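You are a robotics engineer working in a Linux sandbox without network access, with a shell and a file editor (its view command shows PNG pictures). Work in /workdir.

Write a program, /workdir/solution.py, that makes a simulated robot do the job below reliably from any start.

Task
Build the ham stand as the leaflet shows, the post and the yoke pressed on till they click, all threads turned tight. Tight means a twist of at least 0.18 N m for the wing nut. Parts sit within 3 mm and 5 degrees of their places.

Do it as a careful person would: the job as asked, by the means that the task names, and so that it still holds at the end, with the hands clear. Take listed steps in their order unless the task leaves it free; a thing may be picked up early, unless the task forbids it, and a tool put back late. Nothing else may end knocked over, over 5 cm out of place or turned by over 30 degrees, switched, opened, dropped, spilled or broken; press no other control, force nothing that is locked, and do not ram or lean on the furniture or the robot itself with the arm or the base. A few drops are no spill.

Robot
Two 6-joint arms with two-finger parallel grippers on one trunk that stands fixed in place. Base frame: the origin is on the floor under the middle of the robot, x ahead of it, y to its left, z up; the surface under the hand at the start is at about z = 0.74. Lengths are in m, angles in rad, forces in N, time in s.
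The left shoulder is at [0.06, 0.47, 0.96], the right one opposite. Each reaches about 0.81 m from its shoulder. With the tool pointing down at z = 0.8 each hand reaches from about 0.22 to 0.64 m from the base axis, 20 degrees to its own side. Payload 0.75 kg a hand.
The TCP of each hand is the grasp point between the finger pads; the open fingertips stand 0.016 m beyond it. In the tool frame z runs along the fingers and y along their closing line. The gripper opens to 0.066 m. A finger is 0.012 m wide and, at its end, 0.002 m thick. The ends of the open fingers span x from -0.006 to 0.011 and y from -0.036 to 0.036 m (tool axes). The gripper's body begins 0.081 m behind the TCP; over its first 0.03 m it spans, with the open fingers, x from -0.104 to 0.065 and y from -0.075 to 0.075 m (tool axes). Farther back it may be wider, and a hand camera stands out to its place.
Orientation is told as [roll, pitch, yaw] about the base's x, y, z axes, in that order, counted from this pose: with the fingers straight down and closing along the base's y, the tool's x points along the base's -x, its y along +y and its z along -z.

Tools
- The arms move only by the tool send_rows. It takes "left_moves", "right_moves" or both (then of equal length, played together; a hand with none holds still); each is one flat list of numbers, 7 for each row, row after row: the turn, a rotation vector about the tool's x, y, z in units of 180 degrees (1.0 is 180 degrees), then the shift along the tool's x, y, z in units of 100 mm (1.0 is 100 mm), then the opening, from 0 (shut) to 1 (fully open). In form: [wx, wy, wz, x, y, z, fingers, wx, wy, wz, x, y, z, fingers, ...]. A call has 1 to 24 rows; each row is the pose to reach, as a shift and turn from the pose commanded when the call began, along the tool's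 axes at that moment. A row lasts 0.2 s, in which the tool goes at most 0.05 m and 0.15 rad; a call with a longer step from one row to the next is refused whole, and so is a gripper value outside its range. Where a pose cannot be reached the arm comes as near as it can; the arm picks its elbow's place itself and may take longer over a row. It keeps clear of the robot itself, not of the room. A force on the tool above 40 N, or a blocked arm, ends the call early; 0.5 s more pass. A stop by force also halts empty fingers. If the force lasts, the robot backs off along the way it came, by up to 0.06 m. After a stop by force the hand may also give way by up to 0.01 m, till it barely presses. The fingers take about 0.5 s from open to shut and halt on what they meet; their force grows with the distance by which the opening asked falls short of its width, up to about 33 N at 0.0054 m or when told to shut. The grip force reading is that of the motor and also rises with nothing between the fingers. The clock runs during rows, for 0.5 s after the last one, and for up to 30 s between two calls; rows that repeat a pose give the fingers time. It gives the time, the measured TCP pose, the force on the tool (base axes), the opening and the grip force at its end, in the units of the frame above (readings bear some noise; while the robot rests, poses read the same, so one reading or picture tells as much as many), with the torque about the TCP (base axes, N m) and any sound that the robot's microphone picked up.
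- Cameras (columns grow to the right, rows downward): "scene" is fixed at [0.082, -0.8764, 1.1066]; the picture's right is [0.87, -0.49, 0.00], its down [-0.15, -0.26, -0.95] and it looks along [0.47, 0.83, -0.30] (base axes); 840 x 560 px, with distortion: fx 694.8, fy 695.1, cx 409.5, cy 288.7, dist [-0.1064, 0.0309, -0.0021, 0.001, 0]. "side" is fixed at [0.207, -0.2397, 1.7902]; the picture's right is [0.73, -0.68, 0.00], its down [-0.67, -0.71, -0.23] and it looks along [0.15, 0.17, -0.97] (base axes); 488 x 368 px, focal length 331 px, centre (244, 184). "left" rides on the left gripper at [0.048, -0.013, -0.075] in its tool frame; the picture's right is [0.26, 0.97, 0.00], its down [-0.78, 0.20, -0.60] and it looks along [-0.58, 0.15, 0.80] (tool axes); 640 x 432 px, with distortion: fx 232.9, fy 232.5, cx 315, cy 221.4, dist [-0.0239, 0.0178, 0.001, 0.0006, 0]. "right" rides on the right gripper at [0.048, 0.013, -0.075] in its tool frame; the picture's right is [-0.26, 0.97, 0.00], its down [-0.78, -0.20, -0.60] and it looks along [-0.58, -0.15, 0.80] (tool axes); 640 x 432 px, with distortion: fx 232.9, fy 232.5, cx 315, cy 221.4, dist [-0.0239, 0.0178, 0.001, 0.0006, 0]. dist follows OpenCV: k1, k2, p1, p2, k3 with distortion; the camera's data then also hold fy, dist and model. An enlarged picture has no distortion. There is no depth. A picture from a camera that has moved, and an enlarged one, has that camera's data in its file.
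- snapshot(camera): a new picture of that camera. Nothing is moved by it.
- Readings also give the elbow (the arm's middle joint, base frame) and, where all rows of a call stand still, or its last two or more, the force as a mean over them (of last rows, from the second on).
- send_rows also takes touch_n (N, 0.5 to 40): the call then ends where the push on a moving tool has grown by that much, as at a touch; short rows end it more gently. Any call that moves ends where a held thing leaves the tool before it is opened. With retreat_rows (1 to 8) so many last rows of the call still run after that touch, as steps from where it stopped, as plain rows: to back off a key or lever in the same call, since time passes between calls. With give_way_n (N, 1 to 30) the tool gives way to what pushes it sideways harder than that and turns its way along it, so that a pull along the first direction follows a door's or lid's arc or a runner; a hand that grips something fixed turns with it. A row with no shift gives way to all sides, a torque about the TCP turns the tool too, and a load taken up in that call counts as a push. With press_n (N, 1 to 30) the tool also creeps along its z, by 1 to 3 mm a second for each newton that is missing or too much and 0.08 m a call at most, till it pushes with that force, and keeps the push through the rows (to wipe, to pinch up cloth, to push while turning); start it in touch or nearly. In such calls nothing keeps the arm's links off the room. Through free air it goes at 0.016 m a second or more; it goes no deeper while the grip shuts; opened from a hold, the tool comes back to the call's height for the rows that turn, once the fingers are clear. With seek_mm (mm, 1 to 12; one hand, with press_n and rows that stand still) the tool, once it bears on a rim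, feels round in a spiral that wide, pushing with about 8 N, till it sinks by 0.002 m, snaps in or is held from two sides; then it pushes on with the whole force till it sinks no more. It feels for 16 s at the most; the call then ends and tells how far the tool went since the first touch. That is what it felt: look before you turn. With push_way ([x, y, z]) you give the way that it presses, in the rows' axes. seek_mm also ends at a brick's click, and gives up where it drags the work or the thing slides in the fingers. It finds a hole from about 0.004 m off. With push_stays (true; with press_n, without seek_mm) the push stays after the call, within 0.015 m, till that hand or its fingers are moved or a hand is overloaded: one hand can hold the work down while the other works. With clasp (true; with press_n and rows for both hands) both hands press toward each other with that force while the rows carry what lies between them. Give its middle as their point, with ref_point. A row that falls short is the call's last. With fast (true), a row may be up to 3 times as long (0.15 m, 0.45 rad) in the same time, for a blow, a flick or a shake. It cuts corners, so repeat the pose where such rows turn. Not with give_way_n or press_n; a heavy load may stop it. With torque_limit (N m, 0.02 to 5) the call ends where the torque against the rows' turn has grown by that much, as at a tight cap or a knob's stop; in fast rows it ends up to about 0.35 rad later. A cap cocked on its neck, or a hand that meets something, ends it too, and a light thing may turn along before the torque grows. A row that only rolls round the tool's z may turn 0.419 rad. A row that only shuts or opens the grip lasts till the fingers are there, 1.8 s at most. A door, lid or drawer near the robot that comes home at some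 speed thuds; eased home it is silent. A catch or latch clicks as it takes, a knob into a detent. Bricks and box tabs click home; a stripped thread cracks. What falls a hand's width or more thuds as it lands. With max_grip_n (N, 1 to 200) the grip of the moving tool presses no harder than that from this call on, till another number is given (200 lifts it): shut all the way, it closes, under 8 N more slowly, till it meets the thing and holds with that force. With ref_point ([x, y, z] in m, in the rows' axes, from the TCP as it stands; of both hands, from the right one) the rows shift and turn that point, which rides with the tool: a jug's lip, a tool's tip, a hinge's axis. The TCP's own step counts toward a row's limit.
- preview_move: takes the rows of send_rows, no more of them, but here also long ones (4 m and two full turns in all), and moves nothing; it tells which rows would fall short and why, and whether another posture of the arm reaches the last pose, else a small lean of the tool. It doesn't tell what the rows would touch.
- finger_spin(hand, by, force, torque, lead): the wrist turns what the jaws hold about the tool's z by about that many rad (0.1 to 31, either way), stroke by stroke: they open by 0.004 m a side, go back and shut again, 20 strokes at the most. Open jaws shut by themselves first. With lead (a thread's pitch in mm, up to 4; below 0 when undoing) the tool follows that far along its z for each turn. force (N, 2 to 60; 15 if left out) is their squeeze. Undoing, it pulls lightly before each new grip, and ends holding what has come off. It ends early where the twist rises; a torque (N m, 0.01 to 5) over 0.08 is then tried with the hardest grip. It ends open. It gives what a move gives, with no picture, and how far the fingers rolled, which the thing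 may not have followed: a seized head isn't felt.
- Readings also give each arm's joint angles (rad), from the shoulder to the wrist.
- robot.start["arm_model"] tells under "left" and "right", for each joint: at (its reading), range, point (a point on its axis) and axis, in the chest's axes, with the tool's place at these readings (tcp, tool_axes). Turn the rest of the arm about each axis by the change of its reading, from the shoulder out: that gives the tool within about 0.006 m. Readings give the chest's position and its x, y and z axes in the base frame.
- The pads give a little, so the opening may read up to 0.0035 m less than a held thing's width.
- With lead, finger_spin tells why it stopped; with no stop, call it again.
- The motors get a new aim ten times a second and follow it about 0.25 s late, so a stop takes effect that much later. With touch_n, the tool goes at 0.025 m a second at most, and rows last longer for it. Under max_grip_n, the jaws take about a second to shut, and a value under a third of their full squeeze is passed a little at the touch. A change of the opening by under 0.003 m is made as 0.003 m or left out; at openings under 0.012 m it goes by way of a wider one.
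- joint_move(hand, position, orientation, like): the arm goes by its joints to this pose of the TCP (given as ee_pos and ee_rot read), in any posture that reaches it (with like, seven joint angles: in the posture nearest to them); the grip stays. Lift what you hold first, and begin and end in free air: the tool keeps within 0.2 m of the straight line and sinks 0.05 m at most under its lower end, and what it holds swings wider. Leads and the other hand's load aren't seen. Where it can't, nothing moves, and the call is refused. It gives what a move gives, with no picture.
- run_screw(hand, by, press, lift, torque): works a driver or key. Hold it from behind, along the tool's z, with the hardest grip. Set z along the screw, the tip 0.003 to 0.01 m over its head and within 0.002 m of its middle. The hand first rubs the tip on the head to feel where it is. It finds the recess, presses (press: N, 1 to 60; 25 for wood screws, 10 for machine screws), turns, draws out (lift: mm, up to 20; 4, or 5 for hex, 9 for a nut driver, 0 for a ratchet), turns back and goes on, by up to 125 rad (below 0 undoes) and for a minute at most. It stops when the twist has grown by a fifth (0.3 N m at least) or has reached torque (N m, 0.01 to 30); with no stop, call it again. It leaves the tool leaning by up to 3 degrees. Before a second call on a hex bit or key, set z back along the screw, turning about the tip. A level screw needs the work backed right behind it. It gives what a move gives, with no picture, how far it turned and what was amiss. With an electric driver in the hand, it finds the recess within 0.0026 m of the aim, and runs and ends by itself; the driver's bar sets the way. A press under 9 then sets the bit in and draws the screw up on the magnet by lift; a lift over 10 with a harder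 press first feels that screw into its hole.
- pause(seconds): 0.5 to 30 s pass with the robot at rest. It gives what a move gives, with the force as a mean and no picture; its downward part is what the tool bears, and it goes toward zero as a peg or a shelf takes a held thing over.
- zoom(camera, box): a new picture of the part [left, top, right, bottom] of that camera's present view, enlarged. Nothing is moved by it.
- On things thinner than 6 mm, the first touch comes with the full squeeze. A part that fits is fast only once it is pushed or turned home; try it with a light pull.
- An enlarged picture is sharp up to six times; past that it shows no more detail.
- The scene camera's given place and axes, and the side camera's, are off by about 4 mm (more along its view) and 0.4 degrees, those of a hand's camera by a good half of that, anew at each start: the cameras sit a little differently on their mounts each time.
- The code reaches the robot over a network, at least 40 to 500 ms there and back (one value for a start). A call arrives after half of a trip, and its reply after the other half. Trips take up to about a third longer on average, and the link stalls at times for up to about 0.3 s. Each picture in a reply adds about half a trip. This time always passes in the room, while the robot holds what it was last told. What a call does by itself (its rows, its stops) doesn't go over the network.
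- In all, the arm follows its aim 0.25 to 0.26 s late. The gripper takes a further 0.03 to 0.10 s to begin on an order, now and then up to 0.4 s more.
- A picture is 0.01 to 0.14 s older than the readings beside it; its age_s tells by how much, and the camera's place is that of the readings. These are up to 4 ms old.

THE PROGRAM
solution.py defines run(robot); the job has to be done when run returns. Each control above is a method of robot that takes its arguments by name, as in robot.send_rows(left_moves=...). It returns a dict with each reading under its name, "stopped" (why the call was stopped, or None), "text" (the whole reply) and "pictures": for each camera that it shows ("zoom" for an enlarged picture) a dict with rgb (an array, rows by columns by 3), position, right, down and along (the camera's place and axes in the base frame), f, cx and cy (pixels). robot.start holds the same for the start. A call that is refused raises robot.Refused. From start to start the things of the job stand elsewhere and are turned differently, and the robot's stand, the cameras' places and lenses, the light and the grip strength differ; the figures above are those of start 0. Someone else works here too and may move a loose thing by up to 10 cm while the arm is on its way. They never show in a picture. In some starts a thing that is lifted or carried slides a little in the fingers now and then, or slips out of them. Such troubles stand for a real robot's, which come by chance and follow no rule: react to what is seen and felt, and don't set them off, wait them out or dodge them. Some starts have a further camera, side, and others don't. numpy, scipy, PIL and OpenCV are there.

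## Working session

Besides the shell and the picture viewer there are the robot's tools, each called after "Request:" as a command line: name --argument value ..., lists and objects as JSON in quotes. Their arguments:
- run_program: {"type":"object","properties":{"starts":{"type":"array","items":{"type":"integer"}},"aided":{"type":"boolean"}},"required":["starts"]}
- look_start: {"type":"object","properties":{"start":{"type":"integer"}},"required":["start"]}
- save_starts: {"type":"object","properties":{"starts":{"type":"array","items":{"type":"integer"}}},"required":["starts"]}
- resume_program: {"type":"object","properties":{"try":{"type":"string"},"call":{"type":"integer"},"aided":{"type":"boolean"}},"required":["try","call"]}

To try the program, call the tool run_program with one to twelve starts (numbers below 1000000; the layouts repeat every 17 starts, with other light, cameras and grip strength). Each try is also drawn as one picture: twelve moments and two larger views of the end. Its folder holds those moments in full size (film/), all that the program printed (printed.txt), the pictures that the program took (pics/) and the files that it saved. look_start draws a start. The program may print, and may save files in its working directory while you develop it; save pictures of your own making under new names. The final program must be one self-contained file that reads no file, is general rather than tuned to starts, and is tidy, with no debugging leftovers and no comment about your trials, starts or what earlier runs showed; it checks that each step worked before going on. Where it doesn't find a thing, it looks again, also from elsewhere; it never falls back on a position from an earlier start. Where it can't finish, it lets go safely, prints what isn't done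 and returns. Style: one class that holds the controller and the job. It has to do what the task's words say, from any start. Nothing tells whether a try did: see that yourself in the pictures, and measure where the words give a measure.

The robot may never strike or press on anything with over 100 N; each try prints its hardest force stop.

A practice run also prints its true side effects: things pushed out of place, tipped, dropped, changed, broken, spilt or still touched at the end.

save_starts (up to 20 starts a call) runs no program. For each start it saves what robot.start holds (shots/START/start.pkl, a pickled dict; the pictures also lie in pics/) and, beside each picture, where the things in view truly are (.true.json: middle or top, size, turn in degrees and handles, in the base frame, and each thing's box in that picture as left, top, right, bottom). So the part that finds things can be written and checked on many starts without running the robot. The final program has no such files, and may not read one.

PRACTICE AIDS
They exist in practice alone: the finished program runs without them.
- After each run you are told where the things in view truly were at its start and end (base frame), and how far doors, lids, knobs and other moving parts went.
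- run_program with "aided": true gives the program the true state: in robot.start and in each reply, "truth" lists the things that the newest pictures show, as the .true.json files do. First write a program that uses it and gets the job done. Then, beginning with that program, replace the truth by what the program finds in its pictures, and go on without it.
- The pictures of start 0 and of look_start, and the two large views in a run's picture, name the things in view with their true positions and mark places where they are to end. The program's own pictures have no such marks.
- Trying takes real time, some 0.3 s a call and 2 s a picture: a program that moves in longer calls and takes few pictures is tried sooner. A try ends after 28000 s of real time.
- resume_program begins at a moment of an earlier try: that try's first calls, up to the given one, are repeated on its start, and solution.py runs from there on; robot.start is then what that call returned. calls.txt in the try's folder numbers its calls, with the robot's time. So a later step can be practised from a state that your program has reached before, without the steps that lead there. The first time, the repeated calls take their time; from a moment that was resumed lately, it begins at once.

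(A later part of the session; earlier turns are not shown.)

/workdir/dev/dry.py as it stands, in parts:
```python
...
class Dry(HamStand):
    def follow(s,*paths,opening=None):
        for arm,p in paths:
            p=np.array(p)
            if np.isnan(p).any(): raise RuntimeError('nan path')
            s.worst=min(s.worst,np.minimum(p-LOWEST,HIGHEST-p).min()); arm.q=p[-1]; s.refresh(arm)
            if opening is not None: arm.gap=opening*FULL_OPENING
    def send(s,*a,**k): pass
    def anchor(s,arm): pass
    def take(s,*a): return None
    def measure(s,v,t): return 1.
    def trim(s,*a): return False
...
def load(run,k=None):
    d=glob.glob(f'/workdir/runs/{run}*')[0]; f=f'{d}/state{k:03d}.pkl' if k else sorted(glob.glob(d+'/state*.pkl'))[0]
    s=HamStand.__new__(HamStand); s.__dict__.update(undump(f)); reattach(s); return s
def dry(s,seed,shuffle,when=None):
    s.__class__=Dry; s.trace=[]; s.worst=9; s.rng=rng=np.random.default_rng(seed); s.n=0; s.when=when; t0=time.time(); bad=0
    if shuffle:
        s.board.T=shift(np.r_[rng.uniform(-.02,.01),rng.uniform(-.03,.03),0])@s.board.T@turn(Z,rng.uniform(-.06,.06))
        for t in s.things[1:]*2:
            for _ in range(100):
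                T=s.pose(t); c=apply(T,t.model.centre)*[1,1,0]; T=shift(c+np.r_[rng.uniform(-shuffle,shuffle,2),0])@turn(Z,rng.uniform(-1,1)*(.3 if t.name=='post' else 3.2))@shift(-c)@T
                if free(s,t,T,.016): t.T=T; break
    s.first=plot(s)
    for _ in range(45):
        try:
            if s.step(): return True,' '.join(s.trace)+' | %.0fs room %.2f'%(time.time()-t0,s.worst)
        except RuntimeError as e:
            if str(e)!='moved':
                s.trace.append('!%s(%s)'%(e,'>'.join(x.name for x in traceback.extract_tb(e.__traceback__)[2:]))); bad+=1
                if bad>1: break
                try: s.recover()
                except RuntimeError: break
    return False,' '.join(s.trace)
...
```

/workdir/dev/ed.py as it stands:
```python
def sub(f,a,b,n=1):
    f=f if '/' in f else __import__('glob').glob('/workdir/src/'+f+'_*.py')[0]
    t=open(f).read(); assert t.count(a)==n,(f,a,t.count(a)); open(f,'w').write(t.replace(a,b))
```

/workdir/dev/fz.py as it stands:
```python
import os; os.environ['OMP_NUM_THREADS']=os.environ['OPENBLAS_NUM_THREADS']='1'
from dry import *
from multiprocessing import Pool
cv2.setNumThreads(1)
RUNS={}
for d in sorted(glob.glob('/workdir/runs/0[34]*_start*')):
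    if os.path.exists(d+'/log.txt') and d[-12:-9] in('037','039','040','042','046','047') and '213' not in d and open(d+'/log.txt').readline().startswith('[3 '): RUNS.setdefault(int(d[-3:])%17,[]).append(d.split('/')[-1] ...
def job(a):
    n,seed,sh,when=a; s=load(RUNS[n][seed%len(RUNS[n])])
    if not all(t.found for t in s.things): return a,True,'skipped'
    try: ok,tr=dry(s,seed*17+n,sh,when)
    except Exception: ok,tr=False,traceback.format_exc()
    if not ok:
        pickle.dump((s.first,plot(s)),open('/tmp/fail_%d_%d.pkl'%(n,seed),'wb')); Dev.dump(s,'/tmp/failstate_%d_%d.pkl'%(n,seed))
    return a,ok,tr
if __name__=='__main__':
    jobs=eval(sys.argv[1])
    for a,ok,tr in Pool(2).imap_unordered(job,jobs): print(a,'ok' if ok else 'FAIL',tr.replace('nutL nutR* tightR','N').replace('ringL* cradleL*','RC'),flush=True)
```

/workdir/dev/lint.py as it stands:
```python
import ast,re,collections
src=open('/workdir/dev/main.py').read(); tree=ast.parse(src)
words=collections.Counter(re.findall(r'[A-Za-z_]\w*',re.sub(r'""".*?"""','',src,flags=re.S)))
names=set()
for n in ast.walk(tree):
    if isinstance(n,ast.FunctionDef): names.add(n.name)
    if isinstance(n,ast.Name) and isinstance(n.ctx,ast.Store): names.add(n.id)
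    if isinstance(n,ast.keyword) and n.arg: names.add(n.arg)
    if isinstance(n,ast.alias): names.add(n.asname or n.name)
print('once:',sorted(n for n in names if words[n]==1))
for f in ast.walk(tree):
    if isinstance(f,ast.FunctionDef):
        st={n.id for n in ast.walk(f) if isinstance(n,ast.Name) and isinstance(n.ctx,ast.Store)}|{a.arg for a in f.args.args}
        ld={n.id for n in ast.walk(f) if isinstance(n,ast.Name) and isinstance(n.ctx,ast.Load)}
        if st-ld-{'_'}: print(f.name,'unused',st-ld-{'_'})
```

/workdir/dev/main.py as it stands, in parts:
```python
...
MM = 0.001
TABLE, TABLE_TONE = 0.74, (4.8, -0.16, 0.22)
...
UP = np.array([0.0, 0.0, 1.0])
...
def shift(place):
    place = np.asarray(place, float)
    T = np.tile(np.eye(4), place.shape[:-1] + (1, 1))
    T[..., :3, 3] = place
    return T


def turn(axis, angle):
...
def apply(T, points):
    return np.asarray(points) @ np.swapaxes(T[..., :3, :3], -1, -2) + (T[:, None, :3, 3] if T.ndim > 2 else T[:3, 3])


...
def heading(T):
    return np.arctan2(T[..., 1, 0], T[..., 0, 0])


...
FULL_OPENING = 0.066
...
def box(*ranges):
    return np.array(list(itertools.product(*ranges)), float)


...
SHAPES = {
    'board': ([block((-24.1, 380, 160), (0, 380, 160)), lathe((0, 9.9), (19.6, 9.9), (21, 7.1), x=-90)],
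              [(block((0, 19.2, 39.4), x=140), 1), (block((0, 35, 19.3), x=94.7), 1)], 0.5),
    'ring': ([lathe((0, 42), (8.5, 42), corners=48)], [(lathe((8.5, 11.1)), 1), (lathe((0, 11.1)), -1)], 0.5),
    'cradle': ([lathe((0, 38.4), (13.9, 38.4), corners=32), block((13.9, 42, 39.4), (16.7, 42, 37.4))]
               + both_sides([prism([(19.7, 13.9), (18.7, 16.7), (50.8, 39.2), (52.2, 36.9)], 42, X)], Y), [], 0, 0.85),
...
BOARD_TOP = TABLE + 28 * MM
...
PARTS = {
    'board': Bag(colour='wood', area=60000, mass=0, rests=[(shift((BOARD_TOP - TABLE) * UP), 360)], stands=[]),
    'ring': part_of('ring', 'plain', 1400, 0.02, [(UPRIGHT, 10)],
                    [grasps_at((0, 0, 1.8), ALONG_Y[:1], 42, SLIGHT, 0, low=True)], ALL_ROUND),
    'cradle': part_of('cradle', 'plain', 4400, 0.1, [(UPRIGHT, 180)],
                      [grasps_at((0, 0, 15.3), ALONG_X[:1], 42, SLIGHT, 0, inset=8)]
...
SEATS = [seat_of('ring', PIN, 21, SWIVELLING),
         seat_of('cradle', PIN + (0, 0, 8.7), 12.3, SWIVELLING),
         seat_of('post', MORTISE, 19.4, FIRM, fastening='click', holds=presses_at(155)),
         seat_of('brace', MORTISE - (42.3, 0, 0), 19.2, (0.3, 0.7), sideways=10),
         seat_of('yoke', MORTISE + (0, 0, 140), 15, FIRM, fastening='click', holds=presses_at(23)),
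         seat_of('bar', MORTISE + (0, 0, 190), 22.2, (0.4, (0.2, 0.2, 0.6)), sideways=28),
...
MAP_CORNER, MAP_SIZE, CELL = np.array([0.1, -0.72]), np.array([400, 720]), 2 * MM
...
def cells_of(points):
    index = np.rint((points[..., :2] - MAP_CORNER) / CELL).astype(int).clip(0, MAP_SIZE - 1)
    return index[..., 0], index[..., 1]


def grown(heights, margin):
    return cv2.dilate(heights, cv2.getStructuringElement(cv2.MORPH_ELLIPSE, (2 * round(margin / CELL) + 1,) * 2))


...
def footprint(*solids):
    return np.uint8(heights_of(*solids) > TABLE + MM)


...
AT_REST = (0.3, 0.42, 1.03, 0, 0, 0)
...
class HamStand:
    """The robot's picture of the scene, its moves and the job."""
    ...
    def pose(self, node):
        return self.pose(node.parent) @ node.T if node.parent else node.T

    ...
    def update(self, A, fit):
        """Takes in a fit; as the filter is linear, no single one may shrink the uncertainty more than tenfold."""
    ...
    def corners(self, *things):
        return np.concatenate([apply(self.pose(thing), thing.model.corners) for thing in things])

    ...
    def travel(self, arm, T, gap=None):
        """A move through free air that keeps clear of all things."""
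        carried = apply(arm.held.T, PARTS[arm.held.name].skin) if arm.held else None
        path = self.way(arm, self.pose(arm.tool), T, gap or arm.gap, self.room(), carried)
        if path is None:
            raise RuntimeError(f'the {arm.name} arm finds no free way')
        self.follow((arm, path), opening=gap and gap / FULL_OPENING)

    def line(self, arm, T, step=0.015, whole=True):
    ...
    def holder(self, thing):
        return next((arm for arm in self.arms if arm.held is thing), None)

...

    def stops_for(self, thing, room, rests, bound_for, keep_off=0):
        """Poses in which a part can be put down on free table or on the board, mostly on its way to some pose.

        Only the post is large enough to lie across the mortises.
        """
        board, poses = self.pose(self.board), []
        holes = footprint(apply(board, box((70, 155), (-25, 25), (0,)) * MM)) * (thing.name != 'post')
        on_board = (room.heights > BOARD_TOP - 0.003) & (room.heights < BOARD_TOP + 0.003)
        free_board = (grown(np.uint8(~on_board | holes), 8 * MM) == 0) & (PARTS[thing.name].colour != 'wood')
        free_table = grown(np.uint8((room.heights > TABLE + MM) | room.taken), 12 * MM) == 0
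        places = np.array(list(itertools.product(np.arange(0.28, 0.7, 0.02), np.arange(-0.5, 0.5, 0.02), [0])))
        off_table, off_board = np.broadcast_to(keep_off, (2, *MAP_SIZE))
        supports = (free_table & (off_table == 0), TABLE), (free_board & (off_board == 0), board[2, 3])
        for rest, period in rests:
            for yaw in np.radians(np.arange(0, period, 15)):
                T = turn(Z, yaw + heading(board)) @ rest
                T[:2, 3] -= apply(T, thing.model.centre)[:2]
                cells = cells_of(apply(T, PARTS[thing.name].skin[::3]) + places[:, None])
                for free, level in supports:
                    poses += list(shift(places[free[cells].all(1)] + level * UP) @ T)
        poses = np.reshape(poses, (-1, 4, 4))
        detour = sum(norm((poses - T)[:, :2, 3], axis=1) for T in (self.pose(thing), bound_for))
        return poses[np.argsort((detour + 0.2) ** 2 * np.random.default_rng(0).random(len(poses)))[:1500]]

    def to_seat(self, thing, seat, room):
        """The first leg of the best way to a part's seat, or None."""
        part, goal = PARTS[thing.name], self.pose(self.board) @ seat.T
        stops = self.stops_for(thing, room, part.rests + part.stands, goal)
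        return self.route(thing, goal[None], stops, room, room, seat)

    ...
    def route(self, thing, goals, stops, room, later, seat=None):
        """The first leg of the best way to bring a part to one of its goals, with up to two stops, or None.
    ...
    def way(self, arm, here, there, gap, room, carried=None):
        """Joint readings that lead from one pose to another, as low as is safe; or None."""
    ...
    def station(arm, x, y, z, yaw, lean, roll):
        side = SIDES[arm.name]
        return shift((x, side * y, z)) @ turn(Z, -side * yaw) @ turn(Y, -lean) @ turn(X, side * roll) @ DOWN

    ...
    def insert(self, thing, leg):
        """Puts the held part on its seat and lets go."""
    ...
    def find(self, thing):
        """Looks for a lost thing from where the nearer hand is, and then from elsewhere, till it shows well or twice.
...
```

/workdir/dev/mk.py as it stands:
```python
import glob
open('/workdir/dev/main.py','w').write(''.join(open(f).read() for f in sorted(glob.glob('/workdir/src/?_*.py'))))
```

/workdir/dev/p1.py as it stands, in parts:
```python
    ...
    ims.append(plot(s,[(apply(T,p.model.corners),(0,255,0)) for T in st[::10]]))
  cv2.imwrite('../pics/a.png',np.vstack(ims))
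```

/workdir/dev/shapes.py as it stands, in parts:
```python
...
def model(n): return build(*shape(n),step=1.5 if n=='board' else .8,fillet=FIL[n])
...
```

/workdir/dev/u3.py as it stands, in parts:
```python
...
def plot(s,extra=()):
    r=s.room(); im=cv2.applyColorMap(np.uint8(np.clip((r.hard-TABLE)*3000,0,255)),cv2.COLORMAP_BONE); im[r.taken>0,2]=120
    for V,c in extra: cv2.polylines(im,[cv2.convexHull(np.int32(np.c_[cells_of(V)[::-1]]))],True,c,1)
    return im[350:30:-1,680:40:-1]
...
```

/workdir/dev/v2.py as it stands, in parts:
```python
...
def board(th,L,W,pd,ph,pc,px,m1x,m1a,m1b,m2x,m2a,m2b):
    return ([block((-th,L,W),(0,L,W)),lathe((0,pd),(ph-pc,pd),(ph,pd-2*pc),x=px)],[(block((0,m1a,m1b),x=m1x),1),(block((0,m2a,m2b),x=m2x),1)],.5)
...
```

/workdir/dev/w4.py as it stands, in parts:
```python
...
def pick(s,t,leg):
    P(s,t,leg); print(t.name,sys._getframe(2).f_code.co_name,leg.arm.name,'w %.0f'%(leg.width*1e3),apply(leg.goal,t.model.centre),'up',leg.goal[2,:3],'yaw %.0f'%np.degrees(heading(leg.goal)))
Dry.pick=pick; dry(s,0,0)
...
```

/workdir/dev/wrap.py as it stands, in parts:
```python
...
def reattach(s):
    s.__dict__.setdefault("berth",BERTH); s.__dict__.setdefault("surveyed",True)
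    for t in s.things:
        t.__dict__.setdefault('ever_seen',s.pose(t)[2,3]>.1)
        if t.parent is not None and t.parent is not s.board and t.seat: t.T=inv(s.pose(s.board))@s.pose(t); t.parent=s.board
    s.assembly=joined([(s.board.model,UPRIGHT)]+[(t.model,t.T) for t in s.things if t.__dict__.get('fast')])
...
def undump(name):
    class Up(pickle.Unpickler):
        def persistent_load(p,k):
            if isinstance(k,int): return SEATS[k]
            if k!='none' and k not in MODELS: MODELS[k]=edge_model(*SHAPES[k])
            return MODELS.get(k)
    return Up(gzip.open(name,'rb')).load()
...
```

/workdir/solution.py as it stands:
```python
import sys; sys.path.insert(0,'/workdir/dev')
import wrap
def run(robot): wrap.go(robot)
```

```bash
cd /workdir/dev; cat > p2.py <<'E'
from dry import *
ims=[]
for f in sorted(glob.glob('/tmp/failstate_*.pkl')):
    s=HamStand.__new__(HamStand); s.__dict__.update(undump(f)); reattach(s)
    print(f[15:-4],' '.join(s.trace)); 
    for t in s.things:
        if not t.seat: print('    ',t.name,t.found,apply(s.pose(t),t.model.centre).round(3),'yaw %.0f'%np.degrees(heading(s.pose(t))),'held' if s.holder(t) else '') if not t.found or s.holder(t) or t is s.board else 0
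    lost=[t for t in s.things if not t.found or s.holder(t)]
    for t in lost: t.found=True
    a=pickle.load(open(f.replace('failstate','fail'),'rb'))[0]; b=plot(s,[(s.corners(t),(0,255,0)) for t in lost]); cv2.putText(b:=b.copy(),f[15:-4],(3,300),0,.7,(255,255,255),2)
    ims.append(np.hstack([a,b]))
cv2.imwrite('../pics/a.png',np.vstack(ims))
E
python3 p2.py
```

```text
import 1.4249529838562012 {'ring': 10, 'cradle': 47, 'post': 95, 'brace': 193, 'yoke': 66, 'bar': 88, 'nut': 127} [240, 59]
4_2 MOVED postR braceL slide ringL* cradleL* postR postL* braceL braceL braceL* yokeR yokeR* barR* nutL nutR* tightR nutL nutR !the right arm finds no free way(mount>carry>set_down>travel) nutR !the right arm finds no free way(mount>carry>set_down>travel)
     board True [0.43 0.04 0.77] yaw -121 
     nut True [0.3  0.08 0.78] yaw 89 held
4_3 postR braceL slide MOVED ringL* cradleL* !no grasp takes the yoke to where it is needed(prepare>fetch_early>park>carry)
     board True [0.42 0.03 0.77] yaw -117 
     yoke False [ 0.6  -0.2   0.76] yaw 74 
6_2 slide MOVED postL braceL yokeR barR slide ringL* cradleL* !no grasp takes the post to where it is needed(mount>carry)
     board True [ 0.45 -0.12  0.77] yaw -95 
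     post False [0.41 0.23 0.75] yaw -104 
8_7 postL yokeR slide ringL* cradleL* !no grasp takes the bar to where it is needed(prepare>fetch_early>park>carry)
     board True [ 0.45 -0.14  0.77] yaw -100 
     bar False [ 0.58 -0.25  0.75] yaw 33 
```

View /workdir/pics/a.png

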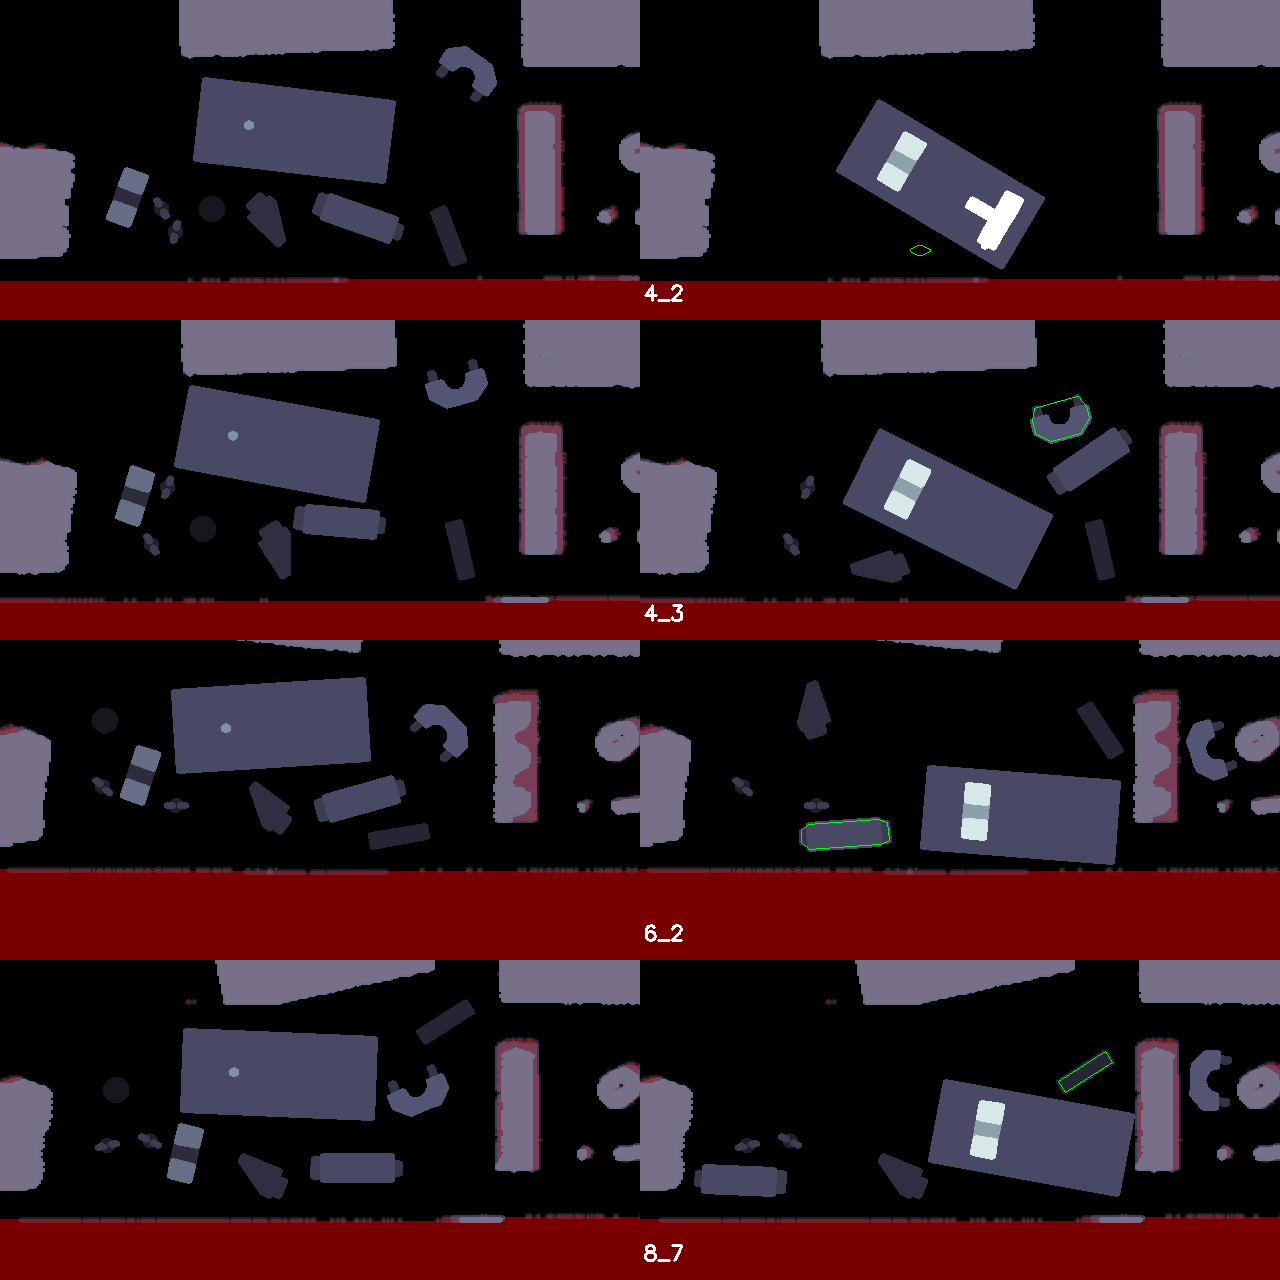

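```bash
cd /workdir/dev; cat > e3.py <<'E'
from ed import sub
sub('d','''        """A move through free air that keeps clear of all things."""
        carried = apply(arm.held.T, PARTS[arm.held.name].skin) if arm.held else None
        path = self.way(arm, self.pose(arm.tool), T, gap or arm.gap, self.room(), carried)
        if path is None:
            raise RuntimeError(f'the {arm.name} arm finds no free way')
        self.follow((arm, path), opening=gap and gap / FULL_OPENING)
''','''        """A move through free air that keeps clear of all things, if need be by way of the arm's rest."""
        carried = apply(arm.held.T, PARTS[arm.held.name].skin) if arm.held else None
        here, rest, room = self.pose(arm.tool), self.station(arm, *AT_REST), self.room()
        for stages in ([(here, T)], [(here, rest), (rest, T)]):
            paths = [self.way(arm, *stage, gap or arm.gap, room, carried) for stage in stages]
            if all(path is not None for path in paths):
                self.follow((arm, np.concatenate(paths)), opening=gap and gap / FULL_OPENING)
                return
        raise RuntimeError(f'the {arm.name} arm finds no free way')
''')
sub('/workdir/dev/dry.py',"    def anchor(s,arm): pass\n","    def anchor(s,arm): pass\n    def find(s,t): t.found=True\n")
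sub('/workdir/dev/dry.py',"if bad>1: break","if bad>3: break")
E
python3 e3.py && python3 mk.py; cat > p3.py <<'E'
from dry import *
s=HamStand.__new__(HamStand); s.__dict__.update(undump('/tmp/failstate_6_2.pkl')); reattach(s)
p=[t for t in s.things if t.name=='post'][0]; p.found=True; room=s.room(p); seat=SEATS[2]; goal=s.pose(s.board)@seat.T
print('as is',s.to_seat(p,seat,room))
part=PARTS['post']; board=s.pose(s.board)
def stops(share,m):
    on=(room.heights>BOARD_TOP-.003)&(room.heights<BOARD_TOP+.003); poses=[]
    sup=grown(np.uint8(~on),.008)==0; clear=grown(np.uint8((room.heights>BOARD_TOP+.003)|room.taken),m)==0
    places=np.array(list(itertools.product(np.arange(.28,.7,.02),np.arange(-.5,.5,.02),[0])))
    for yaw in np.radians(np.arange(0,360,15)):
        T=turn(Z,yaw+heading(board))@part.rests[0][0]; T[:2,3]-=apply(T,p.model.centre)[:2]; P=apply(T,part.skin[::3])
        ok=sup[cells_of(P*share+places[:,None])].all(1)&clear[cells_of(P+places[:,None])].all(1); poses+=list(shift(places[ok]+board[2,3]*UP)@T)
    return np.array(poses)
base=s.stops_for(p,room,part.rests,goal)
for share in (1,.8,.6,.4):
    st=stops(share,.008); leg=s.route(p,goal[None],np.r_[st,base],room,room,seat); print(share,len(st),leg and (leg.arm.name,apply(leg.goal,p.model.centre).round(3),round(np.degrees(heading(leg.goal@inv(part.rests[0][0]))))))
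E
python3 p3.py
```

```text
import 0.9566426277160645 {'ring': 10, 'cradle': 47, 'post': 95, 'brace': 193, 'yoke': 66, 'bar': 88, 'nut': 127} [240, 59]
as is None
1 105 None
0.8 264 ('left', array([ 0.42, -0.18,  0.78]), -65)
0.6 513 ('left', array([ 0.42, -0.16,  0.78]), 130)
0.4 708 ('left', array([ 0.4 , -0.14,  0.78]), 115)
```

```bash
cd /workdir/dev; cat > e4.py <<'E'
from ed import sub
import re
t=open('/workdir/src/e_plan.py').read()
a=t.index('    def stops_for('); b=t.index('        poses = np.reshape(poses, (-1, 4, 4))')
new='''    def stops_for(self, thing, room, rests, bound_for, keep_off=0, across=False):
        """Poses in which a part can be put down on free table or on the board, mostly on its way to some pose.

        A long part may be let lie 'across' the mortises, and with its ends over the board's edges.
        """
        board, poses = self.pose(self.board), []
        off_table, off_board = np.broadcast_to(keep_off, (2, *MAP_SIZE))
        beside = footprint(apply(board, self.board.model.solids[0])) == 0
        holes = footprint(apply(board, box((70, 155), (-25, 25), (0,)) * MM)) & (not across)
        bearing = (grown(beside | holes, 8 * MM) == 0) & (PARTS[thing.name].colour != 'wood')
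        free_board = (grown((room.heights > BOARD_TOP + 0.003) | room.taken & beside, 8 * MM) | off_board) == 0
        free_table = (grown((room.heights > TABLE + MM) | room.taken, 12 * MM) | off_table) == 0
        places = np.array(list(itertools.product(np.arange(0.28, 0.7, 0.02), np.arange(-0.5, 0.5, 0.02), [0])))
        for rest, period in rests:
            for yaw in np.radians(np.arange(0, period, 15)):
                T = turn(Z, yaw + heading(board)) @ rest
                T[:2, 3] -= apply(T, thing.model.centre)[:2]
                skin = apply(T, PARTS[thing.name].skin[::3])
                cells, core = (cells_of(share * skin + places[:, None]) for share in (1, 0.7 if across else 1))
                for free, level in ((free_table[cells], TABLE), (free_board[cells] & bearing[core], board[2, 3])):
                    poses += list(shift(places[free.all(1)] + level * UP) @ T)
'''
open('/workdir/src/e_plan.py','w').write(t[:a]+new+t[b:])
sub('e',"part.rests + part.stands, goal)","part.rests + part.stands, goal, across=thing.name == 'post')")
E
python3 e4.py && python3 mk.py; awk 'length>120' main.py; python3 lint.py; python3 - <<'E'
import sys; sys.path.insert(0,'/workdir/dev')
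from dry import *
print(SHAPES['board'][0][0].min(0),SHAPES['board'][0][0].max(0))
import importlib.util as u
sp=u.spec_from_file_location('old','/workdir/dev/solution_049.py'); old=u.module_from_spec(sp); sp.loader.exec_module(old)
s=load('047_start214')
for t in s.things[1:]:
    r=s.room(t); a=old.HamStand.stops_for(s,t,r,PARTS[t.name].rests,s.pose(s.board)); b=s.stops_for(t,r,PARTS[t.name].rests,s.pose(s.board))
    print(t.name,len(a),len(b),[(apply(x,t.model.corners)[...,2].min(1)>.76).sum() for x in (a,b)])
E
timeout 520 python3 fz.py "[(4,2,.03,1),(6,2,.03,1),(4,3,.05,3),(8,7,.05,6)]"
```

```text
once: ['L2gradient', '__init__', 'constant_values', 'default', 'indexing', 'like', 'orientation', 'prepend', 'return_inverse', 'run', 'torque_limit']
import 1.0827085971832275 {'ring': 10, 'cradle': 47, 'post': 95, 'brace': 193, 'yoke': 66, 'bar': 88, 'nut': 127} [240, 59]
[-190.   -80.   -24.1] [190.  80.   0.]
ring 390 390 [np.int64(47), np.int64(47)]
cradle 1500 1500 [np.int64(145), np.int64(145)]
post 1500 1500 [np.int64(16), np.int64(16)]
brace 1500 1500 [np.int64(272), np.int64(272)]
yoke 1500 1500 [np.int64(0), np.int64(0)]
bar 1500 1500 [np.int64(165), np.int64(170)]
nut 1500 1500 [np.int64(412), np.int64(410)]
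nut 1500 1500 [np.int64(330), np.int64(334)]
import 0.9790818691253662 {'ring': 10, 'cradle': 47, 'post': 95, 'brace': 193, 'yoke': 66, 'bar': 88, 'nut': 127} [240, 59]
(4, 2, 0.03, 1) ok MOVED postR braceL slide RC postR postL* braceL braceL braceL* yokeR yokeR* barR* N nutL nutR nutR* tightR | 100s room 0.05
(6, 2, 0.03, 1) ok slide MOVED postL braceL yokeR barR slide RC postL postR* nutL nutL nutL braceL braceL braceR* yokeR* barR* N N | 143s room 0.02
(4, 3, 0.05, 3) ok postR braceL slide MOVED RC !no grasp takes the yoke to where it is needed(prepare>fetch_early>park>carry) postR* braceL braceL braceL* yokeR yokeR* barR* N N | 83s room 0.02
(8, 7, 0.05, 6) ok postL yokeR slide RC !no grasp takes the bar to where it is needed(prepare>fetch_early>park>carry) postL postR* braceL braceR* yokeR* barR* N N | 99s room 0.02
```

```bash
cd /workdir; cp dev/main.py solution.py; cp -r src src_052; cp solution.py dev/solution_052.py; cd dev; rm -f /tmp/fail*.pkl; (nohup python3 fz.py "[(n,k,(0,0,.03,.05)[k%4],(1,2,1,3,2,4,1,6)[k%8]) for k in range(9,17) for n in range(17)]" > fz2.txt 2>&1 &)
```

```text
(no output)
```

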